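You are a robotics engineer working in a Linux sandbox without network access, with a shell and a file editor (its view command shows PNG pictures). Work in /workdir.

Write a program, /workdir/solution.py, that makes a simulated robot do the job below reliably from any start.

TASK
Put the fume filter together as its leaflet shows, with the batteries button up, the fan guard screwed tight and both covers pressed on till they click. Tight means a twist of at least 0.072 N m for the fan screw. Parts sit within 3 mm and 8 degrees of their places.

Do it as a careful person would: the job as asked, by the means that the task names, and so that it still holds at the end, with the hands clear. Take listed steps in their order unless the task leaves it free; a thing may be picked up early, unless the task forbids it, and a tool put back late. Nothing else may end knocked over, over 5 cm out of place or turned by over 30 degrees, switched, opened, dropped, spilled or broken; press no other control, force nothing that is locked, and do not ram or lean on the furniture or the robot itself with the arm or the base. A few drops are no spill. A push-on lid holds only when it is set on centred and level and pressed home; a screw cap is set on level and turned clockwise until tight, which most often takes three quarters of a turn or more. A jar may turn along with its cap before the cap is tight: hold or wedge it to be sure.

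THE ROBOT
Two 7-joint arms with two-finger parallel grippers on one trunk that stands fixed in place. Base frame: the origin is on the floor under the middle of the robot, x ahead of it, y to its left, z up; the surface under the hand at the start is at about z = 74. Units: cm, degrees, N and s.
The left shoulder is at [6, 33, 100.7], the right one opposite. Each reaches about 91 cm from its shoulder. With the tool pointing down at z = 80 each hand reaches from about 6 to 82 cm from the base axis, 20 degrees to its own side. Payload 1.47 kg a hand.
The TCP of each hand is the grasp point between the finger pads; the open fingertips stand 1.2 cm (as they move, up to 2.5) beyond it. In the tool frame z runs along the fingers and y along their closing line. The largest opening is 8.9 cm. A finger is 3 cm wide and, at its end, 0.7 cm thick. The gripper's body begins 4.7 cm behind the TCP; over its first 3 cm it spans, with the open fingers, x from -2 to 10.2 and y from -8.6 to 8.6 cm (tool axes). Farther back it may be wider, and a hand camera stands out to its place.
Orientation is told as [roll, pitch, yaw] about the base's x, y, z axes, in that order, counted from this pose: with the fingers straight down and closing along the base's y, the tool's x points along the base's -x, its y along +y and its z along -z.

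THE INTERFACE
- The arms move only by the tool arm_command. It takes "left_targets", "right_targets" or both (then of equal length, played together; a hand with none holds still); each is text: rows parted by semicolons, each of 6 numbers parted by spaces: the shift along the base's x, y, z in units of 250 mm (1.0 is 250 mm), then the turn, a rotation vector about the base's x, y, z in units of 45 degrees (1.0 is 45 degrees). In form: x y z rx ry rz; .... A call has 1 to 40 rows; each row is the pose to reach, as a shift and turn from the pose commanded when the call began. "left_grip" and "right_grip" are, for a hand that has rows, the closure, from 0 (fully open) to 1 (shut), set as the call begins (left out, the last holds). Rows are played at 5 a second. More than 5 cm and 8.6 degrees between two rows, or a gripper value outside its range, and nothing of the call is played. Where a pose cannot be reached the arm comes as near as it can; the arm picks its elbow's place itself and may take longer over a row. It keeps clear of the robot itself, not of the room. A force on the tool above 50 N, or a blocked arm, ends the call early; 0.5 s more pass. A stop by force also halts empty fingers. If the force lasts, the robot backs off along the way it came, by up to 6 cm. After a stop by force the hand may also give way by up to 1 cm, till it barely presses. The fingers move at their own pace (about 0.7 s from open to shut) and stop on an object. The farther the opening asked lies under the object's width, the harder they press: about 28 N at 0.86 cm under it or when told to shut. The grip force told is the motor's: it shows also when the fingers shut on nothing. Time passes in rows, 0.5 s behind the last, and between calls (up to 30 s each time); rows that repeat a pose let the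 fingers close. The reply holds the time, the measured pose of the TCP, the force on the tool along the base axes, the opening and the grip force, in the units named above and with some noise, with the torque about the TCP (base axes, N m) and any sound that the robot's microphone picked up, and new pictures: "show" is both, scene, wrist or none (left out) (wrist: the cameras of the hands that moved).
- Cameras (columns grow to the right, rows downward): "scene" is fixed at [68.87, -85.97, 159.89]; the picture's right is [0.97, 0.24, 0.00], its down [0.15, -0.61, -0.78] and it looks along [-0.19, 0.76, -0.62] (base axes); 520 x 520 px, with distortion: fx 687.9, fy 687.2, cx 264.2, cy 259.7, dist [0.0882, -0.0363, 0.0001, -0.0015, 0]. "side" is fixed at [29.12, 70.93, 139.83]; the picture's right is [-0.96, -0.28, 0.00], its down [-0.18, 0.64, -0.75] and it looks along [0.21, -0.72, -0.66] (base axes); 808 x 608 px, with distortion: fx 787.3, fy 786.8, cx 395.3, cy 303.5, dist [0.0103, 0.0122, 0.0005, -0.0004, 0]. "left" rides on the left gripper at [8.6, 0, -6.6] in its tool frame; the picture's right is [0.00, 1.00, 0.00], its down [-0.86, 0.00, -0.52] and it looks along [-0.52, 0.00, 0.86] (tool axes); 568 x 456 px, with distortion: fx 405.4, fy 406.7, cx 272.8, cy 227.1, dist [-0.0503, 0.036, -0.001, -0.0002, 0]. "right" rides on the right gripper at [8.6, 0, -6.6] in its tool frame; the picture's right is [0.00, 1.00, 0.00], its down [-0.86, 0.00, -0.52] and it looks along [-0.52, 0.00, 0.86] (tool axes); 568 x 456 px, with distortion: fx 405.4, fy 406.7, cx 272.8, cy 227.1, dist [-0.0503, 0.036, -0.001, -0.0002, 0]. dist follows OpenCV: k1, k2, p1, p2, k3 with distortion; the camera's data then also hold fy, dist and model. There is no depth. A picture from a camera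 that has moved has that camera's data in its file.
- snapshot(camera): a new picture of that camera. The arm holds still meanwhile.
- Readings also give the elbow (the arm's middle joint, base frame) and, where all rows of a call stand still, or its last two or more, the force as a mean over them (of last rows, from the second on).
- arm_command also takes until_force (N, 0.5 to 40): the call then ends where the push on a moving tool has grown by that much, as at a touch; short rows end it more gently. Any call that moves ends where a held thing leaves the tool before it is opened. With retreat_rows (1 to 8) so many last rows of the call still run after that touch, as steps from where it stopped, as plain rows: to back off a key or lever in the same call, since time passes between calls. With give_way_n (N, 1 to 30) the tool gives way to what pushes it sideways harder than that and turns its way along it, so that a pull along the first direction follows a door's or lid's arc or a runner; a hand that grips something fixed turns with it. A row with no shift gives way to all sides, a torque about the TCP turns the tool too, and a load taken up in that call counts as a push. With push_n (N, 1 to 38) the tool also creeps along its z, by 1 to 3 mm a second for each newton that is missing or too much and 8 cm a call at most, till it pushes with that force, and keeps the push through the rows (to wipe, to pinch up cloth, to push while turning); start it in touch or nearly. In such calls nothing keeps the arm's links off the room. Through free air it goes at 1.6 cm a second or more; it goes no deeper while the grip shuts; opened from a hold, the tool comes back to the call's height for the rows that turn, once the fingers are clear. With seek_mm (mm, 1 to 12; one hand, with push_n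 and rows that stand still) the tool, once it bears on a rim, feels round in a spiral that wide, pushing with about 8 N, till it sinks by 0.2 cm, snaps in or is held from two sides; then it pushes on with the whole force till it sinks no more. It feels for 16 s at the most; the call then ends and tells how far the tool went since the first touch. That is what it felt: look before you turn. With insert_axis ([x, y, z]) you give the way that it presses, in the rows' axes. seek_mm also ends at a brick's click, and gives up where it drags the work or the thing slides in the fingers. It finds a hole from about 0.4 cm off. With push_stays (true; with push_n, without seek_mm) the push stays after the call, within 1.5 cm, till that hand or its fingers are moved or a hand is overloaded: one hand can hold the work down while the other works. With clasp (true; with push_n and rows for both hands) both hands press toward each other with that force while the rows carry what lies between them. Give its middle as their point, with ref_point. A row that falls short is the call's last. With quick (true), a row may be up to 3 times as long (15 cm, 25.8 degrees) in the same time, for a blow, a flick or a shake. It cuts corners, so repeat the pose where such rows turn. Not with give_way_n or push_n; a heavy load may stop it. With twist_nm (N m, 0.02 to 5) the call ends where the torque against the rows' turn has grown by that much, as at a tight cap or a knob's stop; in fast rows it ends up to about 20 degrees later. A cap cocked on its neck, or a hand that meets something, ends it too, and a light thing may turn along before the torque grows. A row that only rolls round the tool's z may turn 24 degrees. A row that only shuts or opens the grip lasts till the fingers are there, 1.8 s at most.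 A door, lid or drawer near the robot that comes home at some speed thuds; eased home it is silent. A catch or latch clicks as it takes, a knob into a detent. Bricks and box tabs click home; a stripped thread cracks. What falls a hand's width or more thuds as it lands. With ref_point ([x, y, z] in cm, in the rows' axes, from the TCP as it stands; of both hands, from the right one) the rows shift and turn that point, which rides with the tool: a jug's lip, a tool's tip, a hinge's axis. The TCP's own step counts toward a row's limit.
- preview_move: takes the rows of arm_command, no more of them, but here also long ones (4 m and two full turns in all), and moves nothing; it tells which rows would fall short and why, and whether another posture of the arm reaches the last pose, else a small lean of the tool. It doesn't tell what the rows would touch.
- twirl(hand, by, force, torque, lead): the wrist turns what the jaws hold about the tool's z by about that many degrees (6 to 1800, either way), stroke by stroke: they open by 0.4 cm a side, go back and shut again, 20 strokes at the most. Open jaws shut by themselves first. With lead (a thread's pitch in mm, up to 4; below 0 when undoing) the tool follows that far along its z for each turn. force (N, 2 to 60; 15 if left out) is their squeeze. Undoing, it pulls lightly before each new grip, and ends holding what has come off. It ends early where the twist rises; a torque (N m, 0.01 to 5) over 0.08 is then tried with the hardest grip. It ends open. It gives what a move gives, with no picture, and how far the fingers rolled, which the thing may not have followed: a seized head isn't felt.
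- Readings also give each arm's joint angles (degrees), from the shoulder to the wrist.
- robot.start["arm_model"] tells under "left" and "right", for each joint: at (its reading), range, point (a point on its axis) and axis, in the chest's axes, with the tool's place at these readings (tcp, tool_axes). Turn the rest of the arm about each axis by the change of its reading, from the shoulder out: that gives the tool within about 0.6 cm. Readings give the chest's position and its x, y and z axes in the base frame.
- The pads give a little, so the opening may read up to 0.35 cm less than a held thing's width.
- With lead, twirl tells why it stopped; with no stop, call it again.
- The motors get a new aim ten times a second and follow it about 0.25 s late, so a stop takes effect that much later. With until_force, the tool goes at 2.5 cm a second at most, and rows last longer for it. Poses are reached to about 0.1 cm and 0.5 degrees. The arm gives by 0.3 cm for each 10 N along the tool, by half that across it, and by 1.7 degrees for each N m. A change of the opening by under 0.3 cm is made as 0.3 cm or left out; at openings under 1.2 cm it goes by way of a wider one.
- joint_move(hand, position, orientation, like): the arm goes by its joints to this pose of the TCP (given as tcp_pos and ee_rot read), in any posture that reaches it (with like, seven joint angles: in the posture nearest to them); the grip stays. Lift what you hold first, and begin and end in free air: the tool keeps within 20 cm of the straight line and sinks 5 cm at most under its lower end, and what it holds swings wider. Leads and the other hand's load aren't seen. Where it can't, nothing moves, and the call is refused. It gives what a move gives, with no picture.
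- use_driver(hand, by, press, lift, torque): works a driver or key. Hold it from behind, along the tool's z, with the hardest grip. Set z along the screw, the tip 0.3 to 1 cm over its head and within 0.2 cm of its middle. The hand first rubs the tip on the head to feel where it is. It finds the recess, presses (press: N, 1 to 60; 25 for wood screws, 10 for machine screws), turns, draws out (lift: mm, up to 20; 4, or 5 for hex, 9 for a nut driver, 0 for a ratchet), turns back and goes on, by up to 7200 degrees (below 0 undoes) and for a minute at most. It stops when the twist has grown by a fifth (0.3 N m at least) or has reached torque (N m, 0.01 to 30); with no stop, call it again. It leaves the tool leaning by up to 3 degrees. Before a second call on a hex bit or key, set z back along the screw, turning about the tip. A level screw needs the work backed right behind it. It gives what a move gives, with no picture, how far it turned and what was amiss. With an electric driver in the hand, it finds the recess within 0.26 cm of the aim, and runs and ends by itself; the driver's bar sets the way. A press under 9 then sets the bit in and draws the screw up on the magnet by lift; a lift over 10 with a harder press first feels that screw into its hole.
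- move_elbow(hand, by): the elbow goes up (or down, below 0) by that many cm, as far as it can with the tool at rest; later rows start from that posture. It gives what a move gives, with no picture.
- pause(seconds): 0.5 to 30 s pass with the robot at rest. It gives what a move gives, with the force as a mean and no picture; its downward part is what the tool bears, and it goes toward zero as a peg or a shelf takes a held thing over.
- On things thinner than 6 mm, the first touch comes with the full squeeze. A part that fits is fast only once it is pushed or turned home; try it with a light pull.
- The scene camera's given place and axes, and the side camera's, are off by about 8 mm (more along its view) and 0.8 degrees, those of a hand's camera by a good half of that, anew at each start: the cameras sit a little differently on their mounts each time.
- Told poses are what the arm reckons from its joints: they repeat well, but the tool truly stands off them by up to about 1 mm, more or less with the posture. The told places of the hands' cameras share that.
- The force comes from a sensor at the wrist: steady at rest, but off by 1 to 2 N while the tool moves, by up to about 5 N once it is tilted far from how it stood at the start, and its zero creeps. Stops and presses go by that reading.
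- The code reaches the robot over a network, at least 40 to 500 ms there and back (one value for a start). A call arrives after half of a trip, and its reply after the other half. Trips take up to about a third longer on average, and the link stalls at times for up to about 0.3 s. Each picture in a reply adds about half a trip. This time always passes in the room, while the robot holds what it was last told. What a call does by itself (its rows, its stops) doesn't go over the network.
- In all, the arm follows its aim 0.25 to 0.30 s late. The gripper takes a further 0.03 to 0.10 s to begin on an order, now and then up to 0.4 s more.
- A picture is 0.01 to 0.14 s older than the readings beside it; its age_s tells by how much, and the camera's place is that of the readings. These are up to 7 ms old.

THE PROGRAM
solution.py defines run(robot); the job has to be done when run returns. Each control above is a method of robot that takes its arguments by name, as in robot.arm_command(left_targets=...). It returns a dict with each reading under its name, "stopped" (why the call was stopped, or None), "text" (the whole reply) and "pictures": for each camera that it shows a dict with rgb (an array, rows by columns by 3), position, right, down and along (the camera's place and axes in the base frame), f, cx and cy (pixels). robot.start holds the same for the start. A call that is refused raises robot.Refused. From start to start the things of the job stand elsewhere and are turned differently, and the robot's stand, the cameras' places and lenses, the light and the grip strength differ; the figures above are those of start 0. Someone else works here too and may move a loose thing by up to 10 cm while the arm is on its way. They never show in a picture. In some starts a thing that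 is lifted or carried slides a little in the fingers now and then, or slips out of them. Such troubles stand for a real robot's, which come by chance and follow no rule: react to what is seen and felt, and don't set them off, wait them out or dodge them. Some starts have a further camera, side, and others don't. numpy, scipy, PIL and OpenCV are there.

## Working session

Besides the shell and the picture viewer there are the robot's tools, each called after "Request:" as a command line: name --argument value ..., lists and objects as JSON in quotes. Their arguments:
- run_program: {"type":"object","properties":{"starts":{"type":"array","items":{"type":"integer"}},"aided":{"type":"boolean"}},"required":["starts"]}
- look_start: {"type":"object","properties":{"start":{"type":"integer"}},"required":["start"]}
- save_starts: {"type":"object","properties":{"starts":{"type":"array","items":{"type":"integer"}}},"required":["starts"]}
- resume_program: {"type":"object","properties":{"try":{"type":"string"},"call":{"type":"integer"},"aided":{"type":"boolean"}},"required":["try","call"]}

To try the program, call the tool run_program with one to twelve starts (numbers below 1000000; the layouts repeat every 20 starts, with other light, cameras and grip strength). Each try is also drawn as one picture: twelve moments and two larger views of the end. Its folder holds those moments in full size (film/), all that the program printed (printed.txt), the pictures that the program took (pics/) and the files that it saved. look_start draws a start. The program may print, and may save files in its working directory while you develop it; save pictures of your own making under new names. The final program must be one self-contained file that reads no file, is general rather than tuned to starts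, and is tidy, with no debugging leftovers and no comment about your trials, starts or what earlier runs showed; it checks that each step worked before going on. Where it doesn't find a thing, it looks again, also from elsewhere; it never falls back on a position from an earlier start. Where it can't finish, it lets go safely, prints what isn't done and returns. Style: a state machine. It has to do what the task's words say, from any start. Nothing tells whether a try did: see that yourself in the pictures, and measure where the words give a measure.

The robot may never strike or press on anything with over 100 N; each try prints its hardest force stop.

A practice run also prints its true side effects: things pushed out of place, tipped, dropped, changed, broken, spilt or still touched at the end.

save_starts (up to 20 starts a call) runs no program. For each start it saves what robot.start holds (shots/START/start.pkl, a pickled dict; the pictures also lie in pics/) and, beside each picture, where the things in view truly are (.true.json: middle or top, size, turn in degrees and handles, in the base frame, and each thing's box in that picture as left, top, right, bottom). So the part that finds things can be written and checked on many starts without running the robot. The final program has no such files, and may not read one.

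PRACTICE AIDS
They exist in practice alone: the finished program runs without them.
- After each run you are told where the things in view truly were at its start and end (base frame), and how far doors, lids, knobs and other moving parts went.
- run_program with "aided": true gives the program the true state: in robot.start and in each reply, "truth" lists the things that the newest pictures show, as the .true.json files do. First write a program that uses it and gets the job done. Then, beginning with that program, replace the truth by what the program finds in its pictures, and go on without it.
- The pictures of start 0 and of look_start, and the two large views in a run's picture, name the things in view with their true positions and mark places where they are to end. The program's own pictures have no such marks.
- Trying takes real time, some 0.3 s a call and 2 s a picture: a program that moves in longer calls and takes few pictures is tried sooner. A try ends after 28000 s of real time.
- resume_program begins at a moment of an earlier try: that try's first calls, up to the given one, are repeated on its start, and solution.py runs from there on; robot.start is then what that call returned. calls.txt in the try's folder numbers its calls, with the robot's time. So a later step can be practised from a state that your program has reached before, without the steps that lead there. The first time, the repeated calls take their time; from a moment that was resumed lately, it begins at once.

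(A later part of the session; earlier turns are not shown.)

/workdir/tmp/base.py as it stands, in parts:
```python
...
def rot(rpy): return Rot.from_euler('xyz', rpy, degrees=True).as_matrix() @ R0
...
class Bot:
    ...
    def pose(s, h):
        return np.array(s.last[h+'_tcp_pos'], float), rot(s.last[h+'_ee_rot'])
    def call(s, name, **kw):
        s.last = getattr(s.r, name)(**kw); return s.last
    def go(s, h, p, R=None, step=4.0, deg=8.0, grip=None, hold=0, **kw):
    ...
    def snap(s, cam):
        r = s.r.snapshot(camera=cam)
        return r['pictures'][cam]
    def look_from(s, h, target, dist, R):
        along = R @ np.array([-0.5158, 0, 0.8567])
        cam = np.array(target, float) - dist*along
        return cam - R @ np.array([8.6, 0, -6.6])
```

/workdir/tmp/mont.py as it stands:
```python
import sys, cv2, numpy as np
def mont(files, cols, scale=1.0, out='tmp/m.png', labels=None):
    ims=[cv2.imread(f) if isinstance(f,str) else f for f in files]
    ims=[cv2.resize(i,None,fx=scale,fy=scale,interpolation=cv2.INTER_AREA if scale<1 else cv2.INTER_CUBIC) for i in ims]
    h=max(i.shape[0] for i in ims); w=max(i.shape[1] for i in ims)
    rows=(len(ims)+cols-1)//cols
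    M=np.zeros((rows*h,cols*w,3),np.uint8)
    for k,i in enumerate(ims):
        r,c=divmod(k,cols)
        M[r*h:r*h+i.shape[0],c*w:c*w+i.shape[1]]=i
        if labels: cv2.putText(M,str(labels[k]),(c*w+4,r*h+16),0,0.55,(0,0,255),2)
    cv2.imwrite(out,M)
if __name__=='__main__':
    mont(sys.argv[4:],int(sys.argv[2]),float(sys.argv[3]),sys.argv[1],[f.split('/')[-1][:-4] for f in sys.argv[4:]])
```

Request:
run_program --starts '[16]' --aided true

```text
start 16: the program ran to its end; ended at 26 s after 12 calls; force stops 0; side effects: none; picture: runs/003_start16/film.png
truly, at the start (base frame, cm): green battery middle [60.0, 2.4, 76.3], turned 19.0 degrees; green battery middle [54.9, 14.8, 77.5], turned 153.0 degrees; yellow dust filter middle [40.5, 24.0, 77.5], turned -90.0 degrees; carbon cartridge middle [54.2, -7.5, 77.5], turned 129.0 degrees; carbon cartridge middle [30.1, 13.2, 77.5], turned -1.0 degrees; filter fan middle [52.0, -18.2, 75.6], turned -26.0 degrees; fan guard middle [57.7, -31.8, 75.2], turned 28.0 degrees; fan screw middle [39.5, 15.5, 75.2], turned -178.0 degrees; fan screw middle [30.8, -4.2, 75.2], turned -89.0 degrees; green battery cover middle [59.3, 26.2, 75.6], turned 7.0 degrees; blue cartridge cover middle [31.1, -10.9, 76.1], turned 54.0 degrees; stubby screwdriver middle [37.0, -28.7, 79.7], turned 95.0 degrees; fume filter housing middle [46.5, -2.5, 76.9], turned -90.0 degrees; fume filter parts board middle [41.0, -2.5, 75.9], turned -90.0 degrees; fume filter leaflet middle [70.6, -3.7, 87.3], turned -88.0 degrees; folded teal t-shirt middle [42.6, 49.1, 76.9], turned -89.0 degrees
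truly, at the end (base frame, cm): green battery middle [60.0, 2.4, 76.3], turned 19.0 degrees; green battery middle [54.9, 14.8, 77.5], turned 153.0 degrees; yellow dust filter middle [40.5, 24.0, 77.5], turned -90.0 degrees; carbon cartridge middle [54.2, -7.5, 77.5], turned 129.0 degrees; carbon cartridge middle [30.1, 13.2, 77.5], turned -1.0 degrees; filter fan middle [52.0, -18.2, 75.6], turned -26.0 degrees; fan guard middle [57.7, -31.8, 75.2], turned 28.0 degrees; fan screw middle [39.5, 15.5, 75.2], turned -178.0 degrees; fan screw middle [30.8, -4.2, 75.2], turned -89.0 degrees; green battery cover middle [59.3, 26.2, 75.6], turned 7.0 degrees; blue cartridge cover middle [31.1, -10.9, 76.1], turned 54.0 degrees; fume filter housing middle [46.5, -2.5, 76.9], turned -90.0 degrees; fume filter parts board middle [41.0, -2.5, 75.9], turned -90.0 degrees; stubby screwdriver middle [37.0, -28.7, 79.7], turned 95.0 degrees; folded teal t-shirt middle [42.6, 49.1, 76.9], turned -89.0 degrees; fume filter leaflet middle [70.6, -3.7, 87.3], turned -88.0 degrees
00.7]
chest axes: [[1.0, -0.0001, 0.0], [0.0001, 1.0, 0.0], [0.0, 0.0, 1.0]]
[61.25376987 10.         87.73955925] time: 18.8
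left_tcp_pos: [34.98, 39.99, 107.97]
left_ee_rot: [0.0, 0.0, 0.0]
left_force: [-0.1, -0.3, 0.1]
left_wrist_torque: [0.05, -0.02, 0.0]
left_grip_width: 8.88
left_finger_force: 0.0
left_joint angles: [35.3, -44.3, -31.6, 128.5, -21.5, 91.1, -168.9]
left_elbow: [-6.5, 45.19, 124.81]
right_tcp_pos: [61.27, 10.03, 87.71]
right_ee_rot: [0.0, -30.8, 0.0]
right_force: [0.1, 0.3, 0.0]
right_wrist_torque: [-0.04, 0.01, -0.03]
right_grip_width: 8.88
right_finger_force: 0.0
right_joint angles: [73.2, 43.5, -39.5, 91.1, 7.3, 30.6, -138.0]
right_elbow: [15.92, -11.8, 119.2]
right joints allow a turn about the tool's z of: [340.0, -60.0]
chest position: [0.0, -0.0, 100.7]
chest axes: [[1.0, 0.0, 0.0], [0.0, 1.0, 0.0], [0.0, 0.0, 1.0]]
[61.25376987 -3.7        87.73955925] time: 20.9
left_tcp_pos: [34.99, 39.95, 107.97]
left_ee_rot: [0.0, 0.0, 0.0]
left_force: [-0.3, -0.2, 0.0]
left_wrist_torque: [0.03, -0.04, 0.0]
left_grip_width: 8.88
left_finger_force: 0.0
left_joint angles: [35.4, -44.3, -31.6, 128.5, -21.5, 91.1, -168.9]
left_elbow: [-6.5, 45.19, 124.81]
right_tcp_pos: [61.29, -3.69, 87.78]
right_ee_rot: [0.0, -30.8, 0.0]
right_force: [-0.1, 0.2, -0.1]
right_wrist_torque: [-0.02, -0.02, -0.01]
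right_grip_width: 8.88
right_finger_force: 0.2
right_joint angles: [70.6, 28.8, -42.3, 115.1, 4.4, 17.0, -147.5]
right_elbow: [15.19, -17.6, 124.49]
right joints allow a turn about the tool's z of: [360.0, -60.0]
chest position: [0.0, -0.0, 100.7]
chest axes: [[1.0, 0.0, 0.0], [0.0, 1.0, 0.0], [0.0, 0.0, 1.0]]
[ 61.25376987 -17.          87.73955925] time: 22.9
left_tcp_pos: [35.0, 39.94, 107.97]
left_ee_rot: [0.0, 0.0, 0.0]
left_force: [-0.2, -0.3, 0.3]
left_wrist_torque: [0.04, -0.03, -0.01]
left_grip_width: 8.88
left_finger_force: 0.1
left_joint angles: [35.4, -44.3, -31.6, 128.5, -21.5, 91.1, -168.8]
left_elbow: [-6.5, 45.19, 124.81]
right_tcp_pos: [61.24, -17.05, 87.76]
right_ee_rot: [0.0, -31.3, -0.1]
right_force: [0.1, 0.2, 0.3]
right_wrist_torque: [-0.04, 0.04, 0.0]
right_grip_width: 8.88
right_finger_force: 0.1
right_joint angles: [57.3, 17.3, -40.0, 129.6, -0.3, 7.5, -158.1]
right_elbow: [15.62, -24.28, 127.52]
right joints allow a turn about the tool's z of: [360.0, -50.0]
chest position: [0.0, -0.0, 100.7]
chest axes: [[1.0, -0.0001, 0.0], [0.0001, 1.0, 0.0], [0.0, 0.0, 1.0]]
dict_keys(['stopped', 'text', 'taken', 'truth', 'pictures']) taken
```

```bash
cd /workdir; ls runs/003_start16 runs/003_start16/pics; cat runs/003_start16/calls.txt | cut -c1-200; python3 tmp/mont.py tmp/m.png 3 1.15 $(ls runs/003_start16/pics/*right.png | sed -n 2,10p)
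```

```text
runs/003_start16:
calls.txt
film
film.png
pics
printed.txt
solution.py

runs/003_start16/pics:
000_left.json
000_left.png
000_right.json
000_right.png
000_scene.json
000_scene.png
000_side.json
000_side.png
002_right.json
002_right.png
004_right.json
004_right.png
005_right.json
005_right.png
006_right.json
006_right.png
008_right.json
008_right.png
009_right.json
009_right.png
010_right.json
010_right.png
012_right.json
012_right.png
013_right.json
013_right.png
016_right.json
016_right.png
1 1.9 s arm_command
2 5.1 s arm_command
3 7.1 s arm_command
4 9.2 s arm_command
5 11.9 s arm_command
6 13.9 s arm_command
7 15.9 s arm_command
8 18.8 s arm_command
9 20.9 s arm_command
10 22.9 s arm_command
11 25.4 s arm_command
12 25.7 s snapshot
```

View /workdir/tmp/m.png

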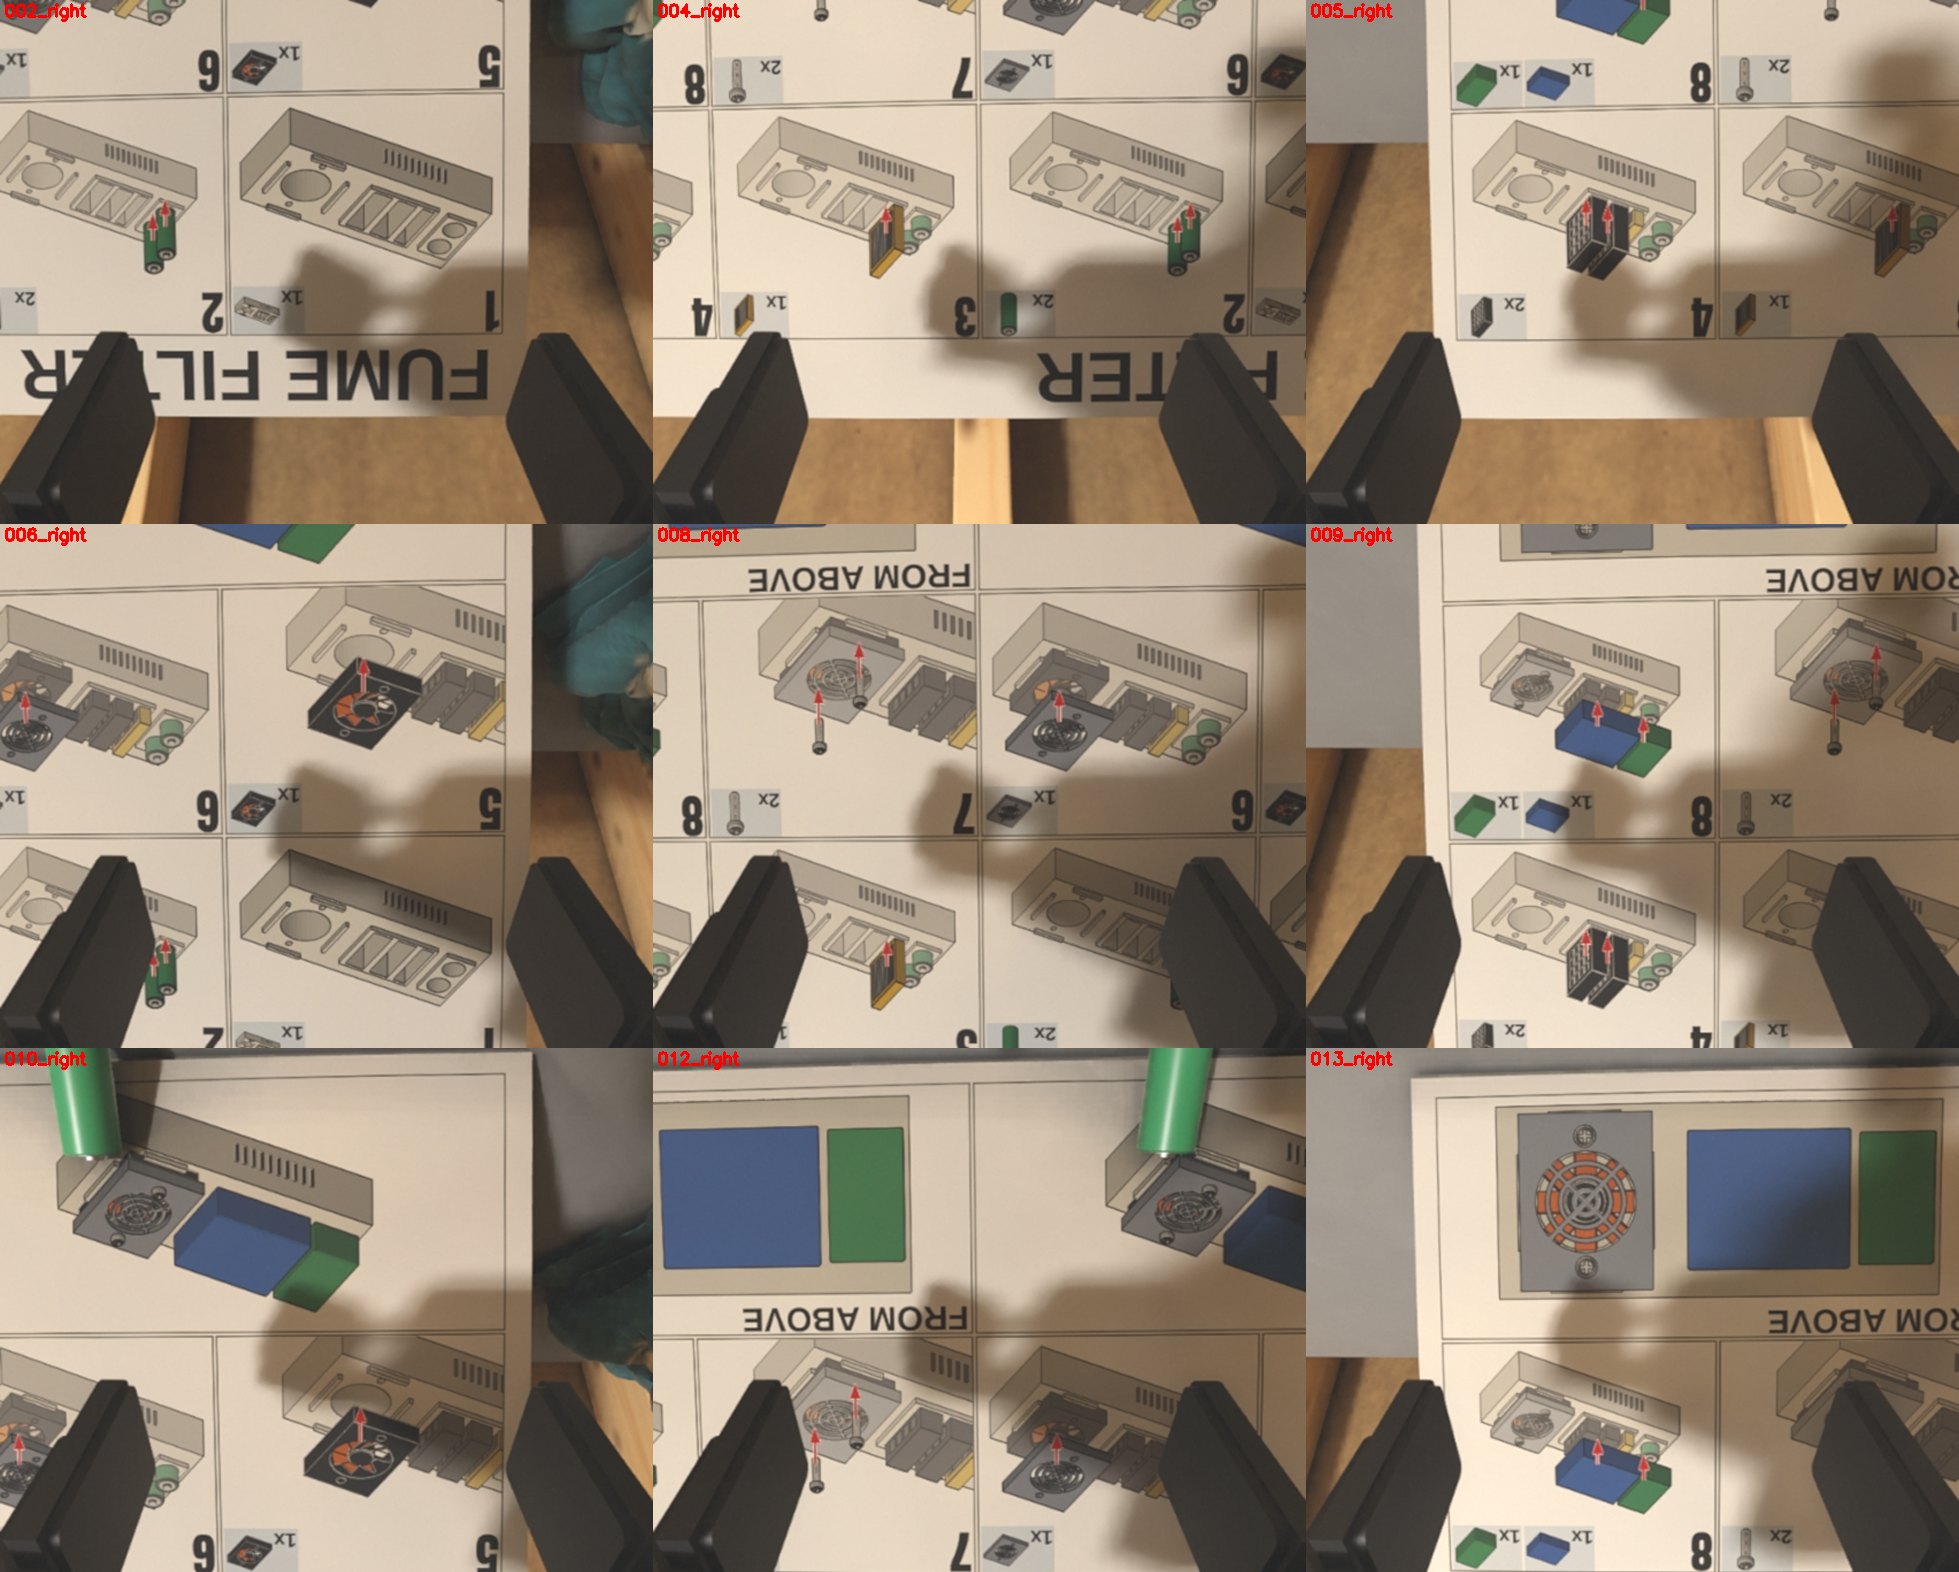

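```bash
cd /workdir; cat tmp/base.py > solution.py; cat >> solution.py <<'E'
def run(robot):
    b = Bot(robot)
    T = {}
    for t in robot.start['truth']: T.setdefault(t['name'], []).append(t)
    print(robot.start['truth'])
    b.go('left', [35, 50, 108])
    H = np.array(T['fume filter housing'][0]['centre'])
    R = rot([0, 31, 0])
    def look(p, R, d=14.5):
        q = b.look_from('right', p, d, R)
        p0, _ = b.pose('right')
        if np.linalg.norm(q[:2]-p0[:2]) > 8: 
            b.go('right', [p0[0], p0[1], 92])
            b.go('right', [q[0], q[1], 92], R)
        r = b.go('right', q, R, show='wrist', hold=2)
        print(r['time'], q, r['right_tcp_pos'], r['right_ee_rot'], r['stopped'])
    for dy in (6, 0, -6):
        look(H + [0, dy, 2], R)
    for dy in (-6, 0, 6):
        look(H + [0, dy, 2], rot([0,0,0]), 14)
    for n in ('filter fan', 'fan guard', 'fan screw'):
        t = T[n][0]
        look([t['centre'][0], t['centre'][1], t['foot_top_z'][1]], R)
        look([t['centre'][0], t['centre'][1], t['foot_top_z'][1]], rot([0,0,0]), 14)
    t = T['stubby screwdriver'][0]
    look([t['centre'][0], t['centre'][1], 84], R)
    b.go('right', [30, -15, 95])
    look([t['centre'][0], t['centre'][1], 79], rot([0,-25,0]), 19)
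    b.go('right', [35, -15, 95])
    look([H[0]-8, H[1]-17, 76], R, 15)
    b.go('right', [40, -3, 100], rot([0, 0, 0]))
E
```

```text
(no output)
```

Request:
run_program --starts '[4]' --aided true

```text
start 4: the program ran to its end; ended at 71 s after 39 calls; force stops 0; side effects: none; picture: runs/004_start4/film.png
truly, at the start (base frame, cm): green battery middle [53.9, 17.4, 77.5], turned 15.0 degrees; green battery middle [47.7, 19.2, 77.5], turned 31.0 degrees; yellow dust filter middle [55.5, 34.0, 77.5], turned -90.0 degrees; carbon cartridge middle [48.0, 12.3, 77.5], turned -90.0 degrees; carbon cartridge middle [62.1, 35.4, 77.5], turned -41.0 degrees; filter fan middle [42.9, 1.9, 75.6], turned -71.0 degrees; fan guard middle [68.2, -20.1, 75.3], turned -108.0 degrees; fan screw middle [50.4, 2.6, 75.2], turned -30.0 degrees; fan screw middle [48.4, -15.1, 75.2], turned -21.0 degrees; green battery cover middle [63.9, 27.5, 76.1], turned 121.0 degrees; blue cartridge cover middle [42.9, 26.2, 76.1], turned -64.0 degrees; stubby screwdriver middle [52.0, -18.6, 79.7], turned 95.0 degrees; fume filter parts board middle [56.0, 7.5, 75.9], turned -90.0 degrees; fume filter housing middle [61.5, 7.5, 76.9], turned -90.0 degrees; folded teal t-shirt middle [57.6, 59.1, 76.9], turned -89.0 degrees; folded teal t-shirt middle [59.3, 59.6, 74.9], turned -91.0 degrees
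truly, at the end (base frame, cm): green battery middle [53.9, 17.4, 77.5], turned 15.0 degrees; green battery middle [47.7, 19.2, 77.5], turned 31.0 degrees; yellow dust filter middle [55.5, 34.0, 77.5], turned -90.0 degrees; carbon cartridge middle [48.0, 12.3, 77.5], turned -90.0 degrees; carbon cartridge middle [62.1, 35.4, 77.5], turned -41.0 degrees; filter fan middle [42.9, 1.9, 75.6], turned -71.0 degrees; fan guard middle [68.2, -20.1, 75.3], turned -108.0 degrees; fan screw middle [50.4, 2.6, 75.2], turned -30.0 degrees; fan screw middle [48.4, -15.1, 75.2], turned -21.0 degrees; green battery cover middle [63.9, 27.5, 76.1], turned 121.0 degrees; blue cartridge cover middle [42.9, 26.2, 76.1], turned -64.0 degrees; stubby screwdriver middle [52.0, -18.6, 79.7], turned 95.0 degrees; fume filter parts board middle [56.0, 7.5, 75.9], turned -90.0 degrees; fume filter housing middle [61.5, 7.5, 76.9], turned -90.0 degrees; folded teal t-shirt middle [57.6, 59.1, 76.9], turned -89.0 degrees; folded teal t-shirt middle [59.3, 59.6, 74.9], turned -91.0 degrees
2.6, 75.2], 'size': [0.9, 0.9, 2.6], 'yaw': -30.0, 'tilt': 83, 'foot_top_z': [74.5, 75.9]}, {'name': 'fan screw', 'centre': [48.4, -15.1, 75.2], 'size': [0.9, 0.9, 2.6], 'yaw': -21.0, 'tilt': 83, 'foot_top_z': [74.5, 75.9]}, {'name': 'green battery cover', 'centre': [63.9, 27.5, 76.1], 'size': [3.1, 5.4, 2.4], 'yaw': 121.0, 'tilt': 0, 'foot_top_z': [74.9, 77.3]}, {'name': 'blue cartridge cover', 'centre': [42.9, 26.2, 76.1], 'size': [6.7, 5.7, 2.4], 'yaw': -64.0, 'tilt': 0, 'foot_top_z': [74.9, 77.3]}, {'name': 'stubby screwdriver', 'centre': [52.0, -18.6, 79.7], 'size': [9.5, 3.6, 3.3], 'yaw': 95.0, 'tilt': 83, 'foot_top_z': [74.8, 84.6], 'handles': [[52.0, -19.0, 82.3]]}, {'name': 'fume filter parts board',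 'centre': [56.0, 7.5, 75.9], 'size': [66.0, 33.0, 3.9], 'yaw': -90.0, 'tilt': 0, 'foot_top_z': [74.0, 77.9]}, {'name': 'fume filter housing', 'centre': [61.5, 7.5, 76.9], 'size': [18.4, 8.0, 4.0], 'yaw': -90.0, 'tilt': 0, 'foot_top_z': [74.9, 78.9]}, {'name': 'folded teal t-shirt', 'centre': [57.6, 59.1, 76.9], 'size': [28.6, 37.2, 2.0], 'yaw': -89.0, 'tilt': 0, 'foot_top_z': [76.0, 77.9]}, {'name': 'folded teal t-shirt', 'centre': [59.3, 59.6, 74.9], 'size': [28.6, 37.2, 2.0], 'yaw': -91.0, 'tilt': 0, 'foot_top_z': [73.6, 76.2]}]
6.7 [65.45942776 13.5        83.31325042] [57.29, 4.76, 91.89] [0.1, 18.3, 0.2] None
10.2 [65.45942776  7.5        83.31325042] [57.27, 4.64, 91.9] [0.0, 18.4, 0.2] None
13.6 [65.45942776  1.5        83.31325042] [57.35, 4.52, 91.87] [0.0, 18.4, 0.2] None
15.8 [62.8788  1.5    84.2938] [62.86, 1.38, 84.29] [0.2, 0.2, -0.2] None
17.6 [62.8788  7.5    84.2938] [62.91, 7.53, 84.27] [0.1, -0.1, -0.1] None
19.3 [62.8788 13.5    84.2938] [62.79, 11.18, 84.22] [0.0, 0.0, -0.1] None
24.2 [46.85942776  1.9        80.71325042] [46.89, 1.98, 80.73] [-0.1, 31.0, 0.1] None
26.5 [44.2788  1.9    81.6938] [44.28, 1.82, 81.67] [0.3, -0.1, 0.0] None
31.7 [ 72.15942776 -20.1         80.21325042] [63.89, -13.81, 91.83] [0.0, 21.8, 0.1] None
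36.6 [ 69.5788 -20.1     81.1938] [69.59, -20.11, 81.15] [-0.1, -0.1, 0.0] None
43.0 [54.35942776  2.6        80.31325042] [54.38, 2.56, 80.33] [-0.1, 30.9, 0.0] None
45.3 [51.7788  2.6    81.2938] [51.8, 2.59, 81.25] [0.0, 0.3, -0.1] None
52.1 [ 55.95942776 -18.6         88.41325042] [55.95, -18.73, 88.41] [-0.1, 30.9, 0.0] None
59.7 [ 46.82244569 -18.6         87.26338591] [46.85, -18.56, 87.19] [-0.3, -24.9, 0.1] None
68.5 [57.45898087 -9.5        80.91324635] [57.46, -9.57, 80.81] [0.1, 31.1, 0.0] None
```

```bash
cd /workdir; python3 tmp/mont.py tmp/m.png 4 0.88 $(ls runs/004_start4/pics/*right.png | sed -n 2,16p)
```

```text
(no output)
```

View /workdir/tmp/m.png

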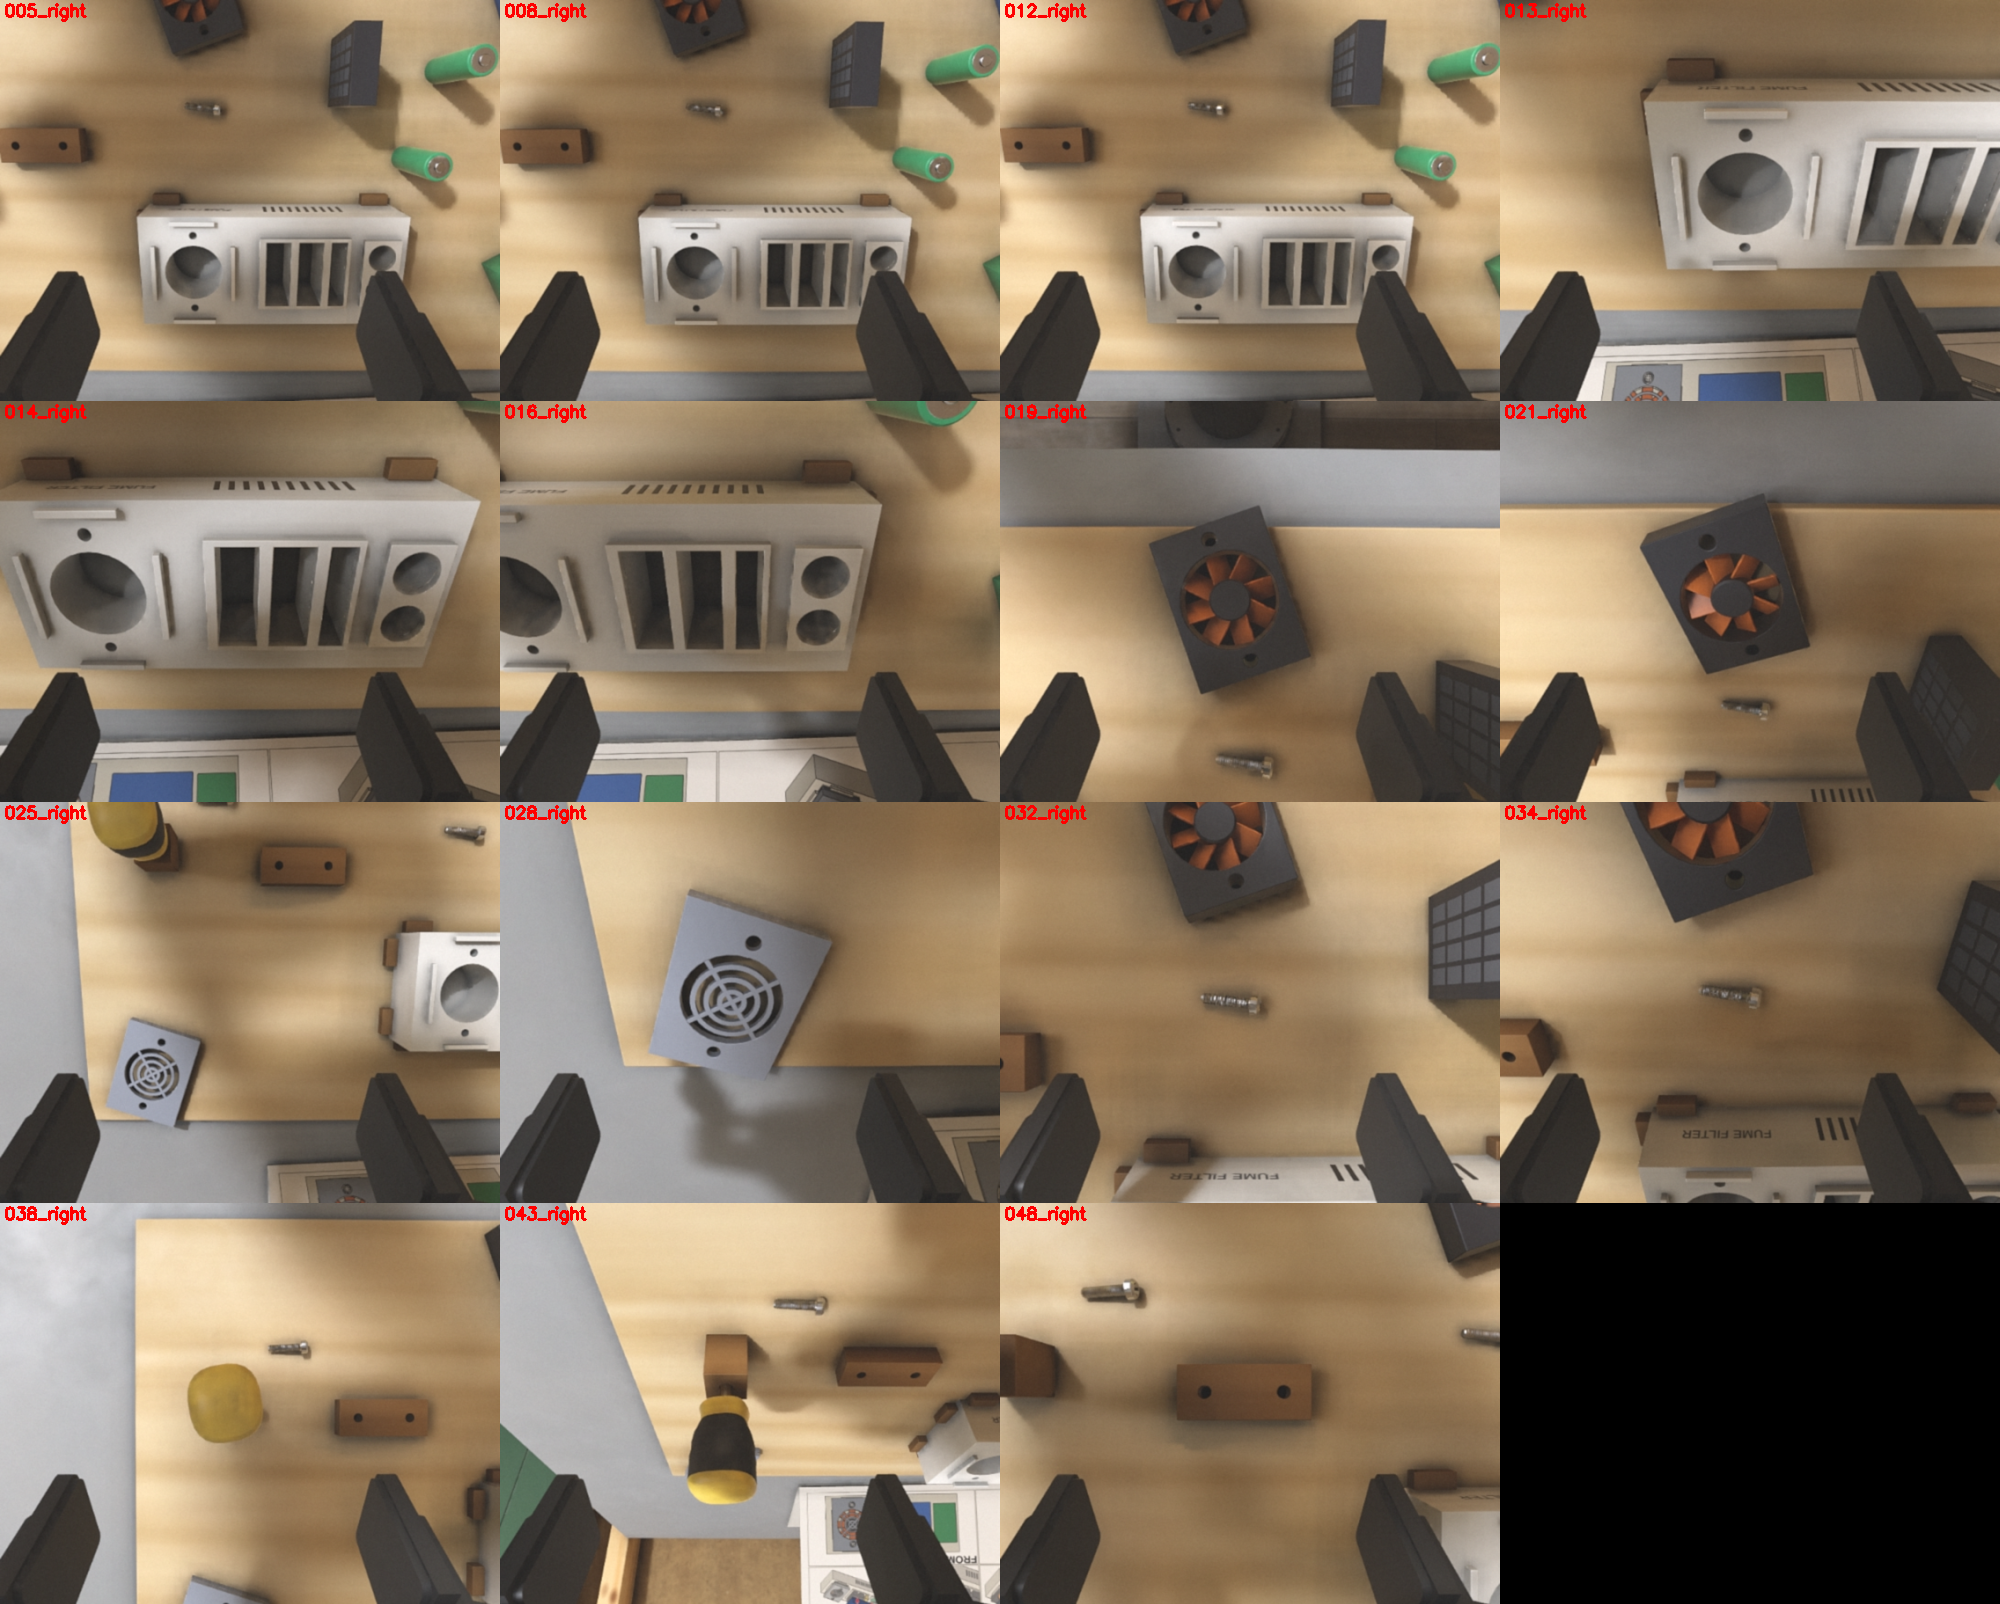

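```bash
cd /workdir; cat tmp/base.py > solution.py; cat >> solution.py <<'E'
def run(robot):
    b = Bot(robot)
    log = []
    def rec(tag, cams):
        r = b.call('pause', seconds=0.5)
        d = {k: v for k, v in r.items() if k not in ('pictures',)}
        d['tag'] = tag; d['pictures'] = {c: b.snap(c) for c in cams}
        log.append(d)
        print(tag, r['time'], r['left_tcp_pos'], r['left_ee_rot'], r['right_tcp_pos'], r['right_ee_rot'], r['right_grip_width'])
    b.go('right', [42, -10, 102])
    # left camera looks horizontally toward -y
    Rl = Rot.from_euler('z', -90, degrees=True).as_matrix() @ rot([0, -59, 0])
    for d in (24,):
        q = b.look_from('left', [42, -10, 104], d, Rl)
        b.go('left', [42, 25, 106], rot([0, 0, -90]))
        b.go('left', q, Rl, hold=1)
    rec('side_open', ['left', 'right'])
    b.go('right', [42, -10, 102], grip=1.0, hold=5); rec('side_shut', ['left', 'right'])
    b.go('right', [42, -10, 102], rot([0,0,-90]), grip=0.0, hold=5); rec('front_open', ['left'])
    for g in (0.25, 0.5, 0.75, 0.9, 1.0):
        b.go('right', [42, -10, 102], grip=g, hold=5); rec('front_%s' % g, ['left', 'right'])
    b.go('right', [42, -2, 103], hold=2); rec('front_near_shut', ['left'])
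    b.go('right', [42, -2, 103], grip=0.7, hold=5); rec('front_near_.7', ['left'])
    b.go('right', [42, -2, 103], rot([0,0,-45]), hold=2); rec('diag_near_.7', ['left'])
    b.go('right', [42, -2, 103], rot([0,0,0]), hold=2); rec('side_near_.7', ['left'])
    b.go('right', [42, -20, 92], rot([0,0,0]), hold=2); rec('side_far', ['left', 'side', 'scene'])
    b.go('right', [42, -20, 92], rot([0,0,-90]), hold=2); rec('front_far', ['left', 'side', 'scene'])
    pickle.dump(log, open('grip.pkl', 'wb'))
    p = robot.preview_move(right_targets='1 0 0 0 0 0; 1.5 0 0 0 0 0; 1.5 1 0 0 0 0')
    print(p)
E
```

```text
(no output)
```

Request:
run_program --starts '[4]'

```text
start 4: the program ran to its end; ended at 72 s after 56 calls; force stops 0; side effects: none; picture: runs/005_start4/film.png
truly, at the start (base frame, cm): green battery middle [53.9, 17.4, 77.5], turned 15.0 degrees; green battery middle [47.7, 19.2, 77.5], turned 31.0 degrees; yellow dust filter middle [55.5, 34.0, 77.5], turned -90.0 degrees; carbon cartridge middle [48.0, 12.3, 77.5], turned -90.0 degrees; carbon cartridge middle [62.1, 35.4, 77.5], turned -41.0 degrees; filter fan middle [42.9, 1.9, 75.6], turned -71.0 degrees; fan guard middle [68.2, -20.1, 75.3], turned -108.0 degrees; fan screw middle [50.4, 2.6, 75.2], turned -30.0 degrees; fan screw middle [48.4, -15.1, 75.2], turned -21.0 degrees; green battery cover middle [63.9, 27.5, 76.1], turned 121.0 degrees; blue cartridge cover middle [42.9, 26.2, 76.1], turned -64.0 degrees; stubby screwdriver middle [52.0, -18.6, 79.7], turned 95.0 degrees; fume filter parts board middle [56.0, 7.5, 75.9], turned -90.0 degrees; fume filter housing middle [61.5, 7.5, 76.9], turned -90.0 degrees; folded teal t-shirt middle [57.6, 59.1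, 76.9], turned -89.0 degrees; folded teal t-shirt middle [59.3, 59.6, 74.9], turned -91.0 degrees
truly, at the end (base frame, cm): green battery middle [53.9, 17.4, 77.5], turned 15.0 degrees; green battery middle [47.7, 19.2, 77.5], turned 31.0 degrees; yellow dust filter middle [55.5, 34.0, 77.5], turned -90.0 degrees; carbon cartridge middle [48.0, 12.3, 77.5], turned -90.0 degrees; carbon cartridge middle [62.1, 35.4, 77.5], turned -41.0 degrees; filter fan middle [42.9, 1.9, 75.6], turned -71.0 degrees; fan guard middle [68.2, -20.1, 75.3], turned -108.0 degrees; fan screw middle [50.4, 2.6, 75.2], turned -30.0 degrees; fan screw middle [48.4, -15.1, 75.2], turned -21.0 degrees; green battery cover middle [63.9, 27.5, 76.1], turned 121.0 degrees; blue cartridge cover middle [42.9, 26.2, 76.1], turned -64.0 degrees; stubby screwdriver middle [52.0, -18.6, 79.7], turned 95.0 degrees; fume filter parts board middle [56.0, 7.5, 75.9], turned -90.0 degrees; fume filter housing middle [61.5, 7.5, 76.9], turned -90.0 degrees
side_open 7.5 [42.07, 17.06, 106.76] [-1.3, -22.8, -84.0] [41.99, -10.0, 101.93] [0.0, 0.0, 0.1] 8.88
side_shut 12.5 [42.06, 17.08, 106.76] [-1.3, -22.8, -84.0] [41.99, -10.01, 102.07] [0.0, 0.0, 0.1] 0.0
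front_open 19.2 [42.06, 17.08, 106.76] [-1.3, -22.8, -84.0] [42.02, -10.01, 101.98] [-0.1, 0.0, -90.0] 8.88
front_0.25 23.3 [42.06, 17.08, 106.76] [-1.3, -22.8, -84.0] [42.02, -10.01, 101.98] [-0.1, 0.0, -90.0] 6.68
front_0.5 27.9 [42.06, 17.08, 106.76] [-1.3, -22.8, -84.0] [42.02, -10.01, 101.98] [-0.1, 0.0, -90.0] 4.4
front_0.75 32.5 [42.06, 17.08, 106.76] [-1.3, -22.8, -84.0] [41.91, -9.96, 102.08] [-0.1, 0.0, -90.0] 2.2
front_0.9 37.0 [42.06, 17.08, 106.76] [-1.3, -22.8, -84.0] [42.05, -10.0, 101.99] [-0.1, 0.0, -90.0] 0.8
front_1.0 41.7 [42.06, 17.08, 106.76] [-1.3, -22.8, -84.0] [42.05, -10.0, 101.99] [-0.1, 0.0, -90.0] 0.0
front_near_shut 46.0 [42.04, 17.07, 106.77] [-1.3, -22.8, -84.0] [41.91, -2.02, 102.96] [-0.1, 0.0, -90.0] 0.0
front_near_.7 50.0 [42.04, 17.06, 106.77] [-1.3, -22.8, -84.0] [42.07, -1.97, 103.06] [-0.1, 0.0, -90.0] 2.68
diag_near_.7 54.3 [42.04, 17.06, 106.77] [-1.3, -22.8, -84.0] [42.0, -2.0, 102.97] [0.0, 0.0, -44.9] 2.68
side_near_.7 58.7 [42.04, 17.07, 106.77] [-1.3, -22.8, -84.0] [42.0, -2.0, 102.97] [0.0, 0.0, -0.1] 2.68
side_far 63.0 [42.05, 17.05, 106.77] [-1.3, -22.8, -84.0] [41.98, -20.01, 92.05] [0.0, -0.1, -0.1] 2.68
front_far 69.6 [42.04, 17.07, 106.77] [-1.3, -22.8, -84.0] [42.0, -20.06, 92.01] [-0.1, 0.0, -90.0] 2.68
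{'stopped': None, 'text': 'right hand would fall short: row 2, 3 (row 2: the arm is stretched; short by 4.1 cm and 0.0 degrees; no clear posture reaches the last pose from here)', 'right hand would fall short': 'row 2, 3 (row 2: the arm is stretched; short by 4.1 cm and 0.0 degrees; no clear posture reaches the last pose from here)', 'pictures': {}}
```

```bash
cd /workdir; ls runs/005_start4/ runs/005_start4/pics | tr '\n' ' '; python3 tmp/mont.py tmp/m.png 4 0.85 $(ls runs/005_start4/pics/*left.png | sed -n '2,4p;9,13p') $(ls runs/005_start4/pics/*right.png | sed -n '2,3p;5p;7p')
```

```text
runs/005_start4/: calls.txt film film.png grip.pkl pics printed.txt solution.py  runs/005_start4/pics: 000_left.json 000_left.png 000_right.json 000_right.png 000_scene.json 000_scene.png 000_side.json 000_side.png 006_left.json 006_left.png 007_right.json 007_right.png 011_left.json 011_left.png 012_right.json 012_right.png 016_left.json 016_left.png 020_left.json 020_left.png 021_right.json 021_right.png 024_left.json 024_left.png 026_right.json 026_right.png 029_left.json 029_left.png 030_right.json 030_right.png 034_left.json 034_left.png 035_right.json 035_right.png 039_left.json 039_left.png 040_right.json 040_right.png 044_left.json 044_left.png 047_left.json 047_left.png 051_left.json 051_left.png 055_left.json 055_left.png 058_left.json 058_left.png 059_side.json 059_side.png 061_scene.json 061_scene.png 065_left.json 065_left.png 066_side.json 066_side.png 067_scene.json 067_scene.png 
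```

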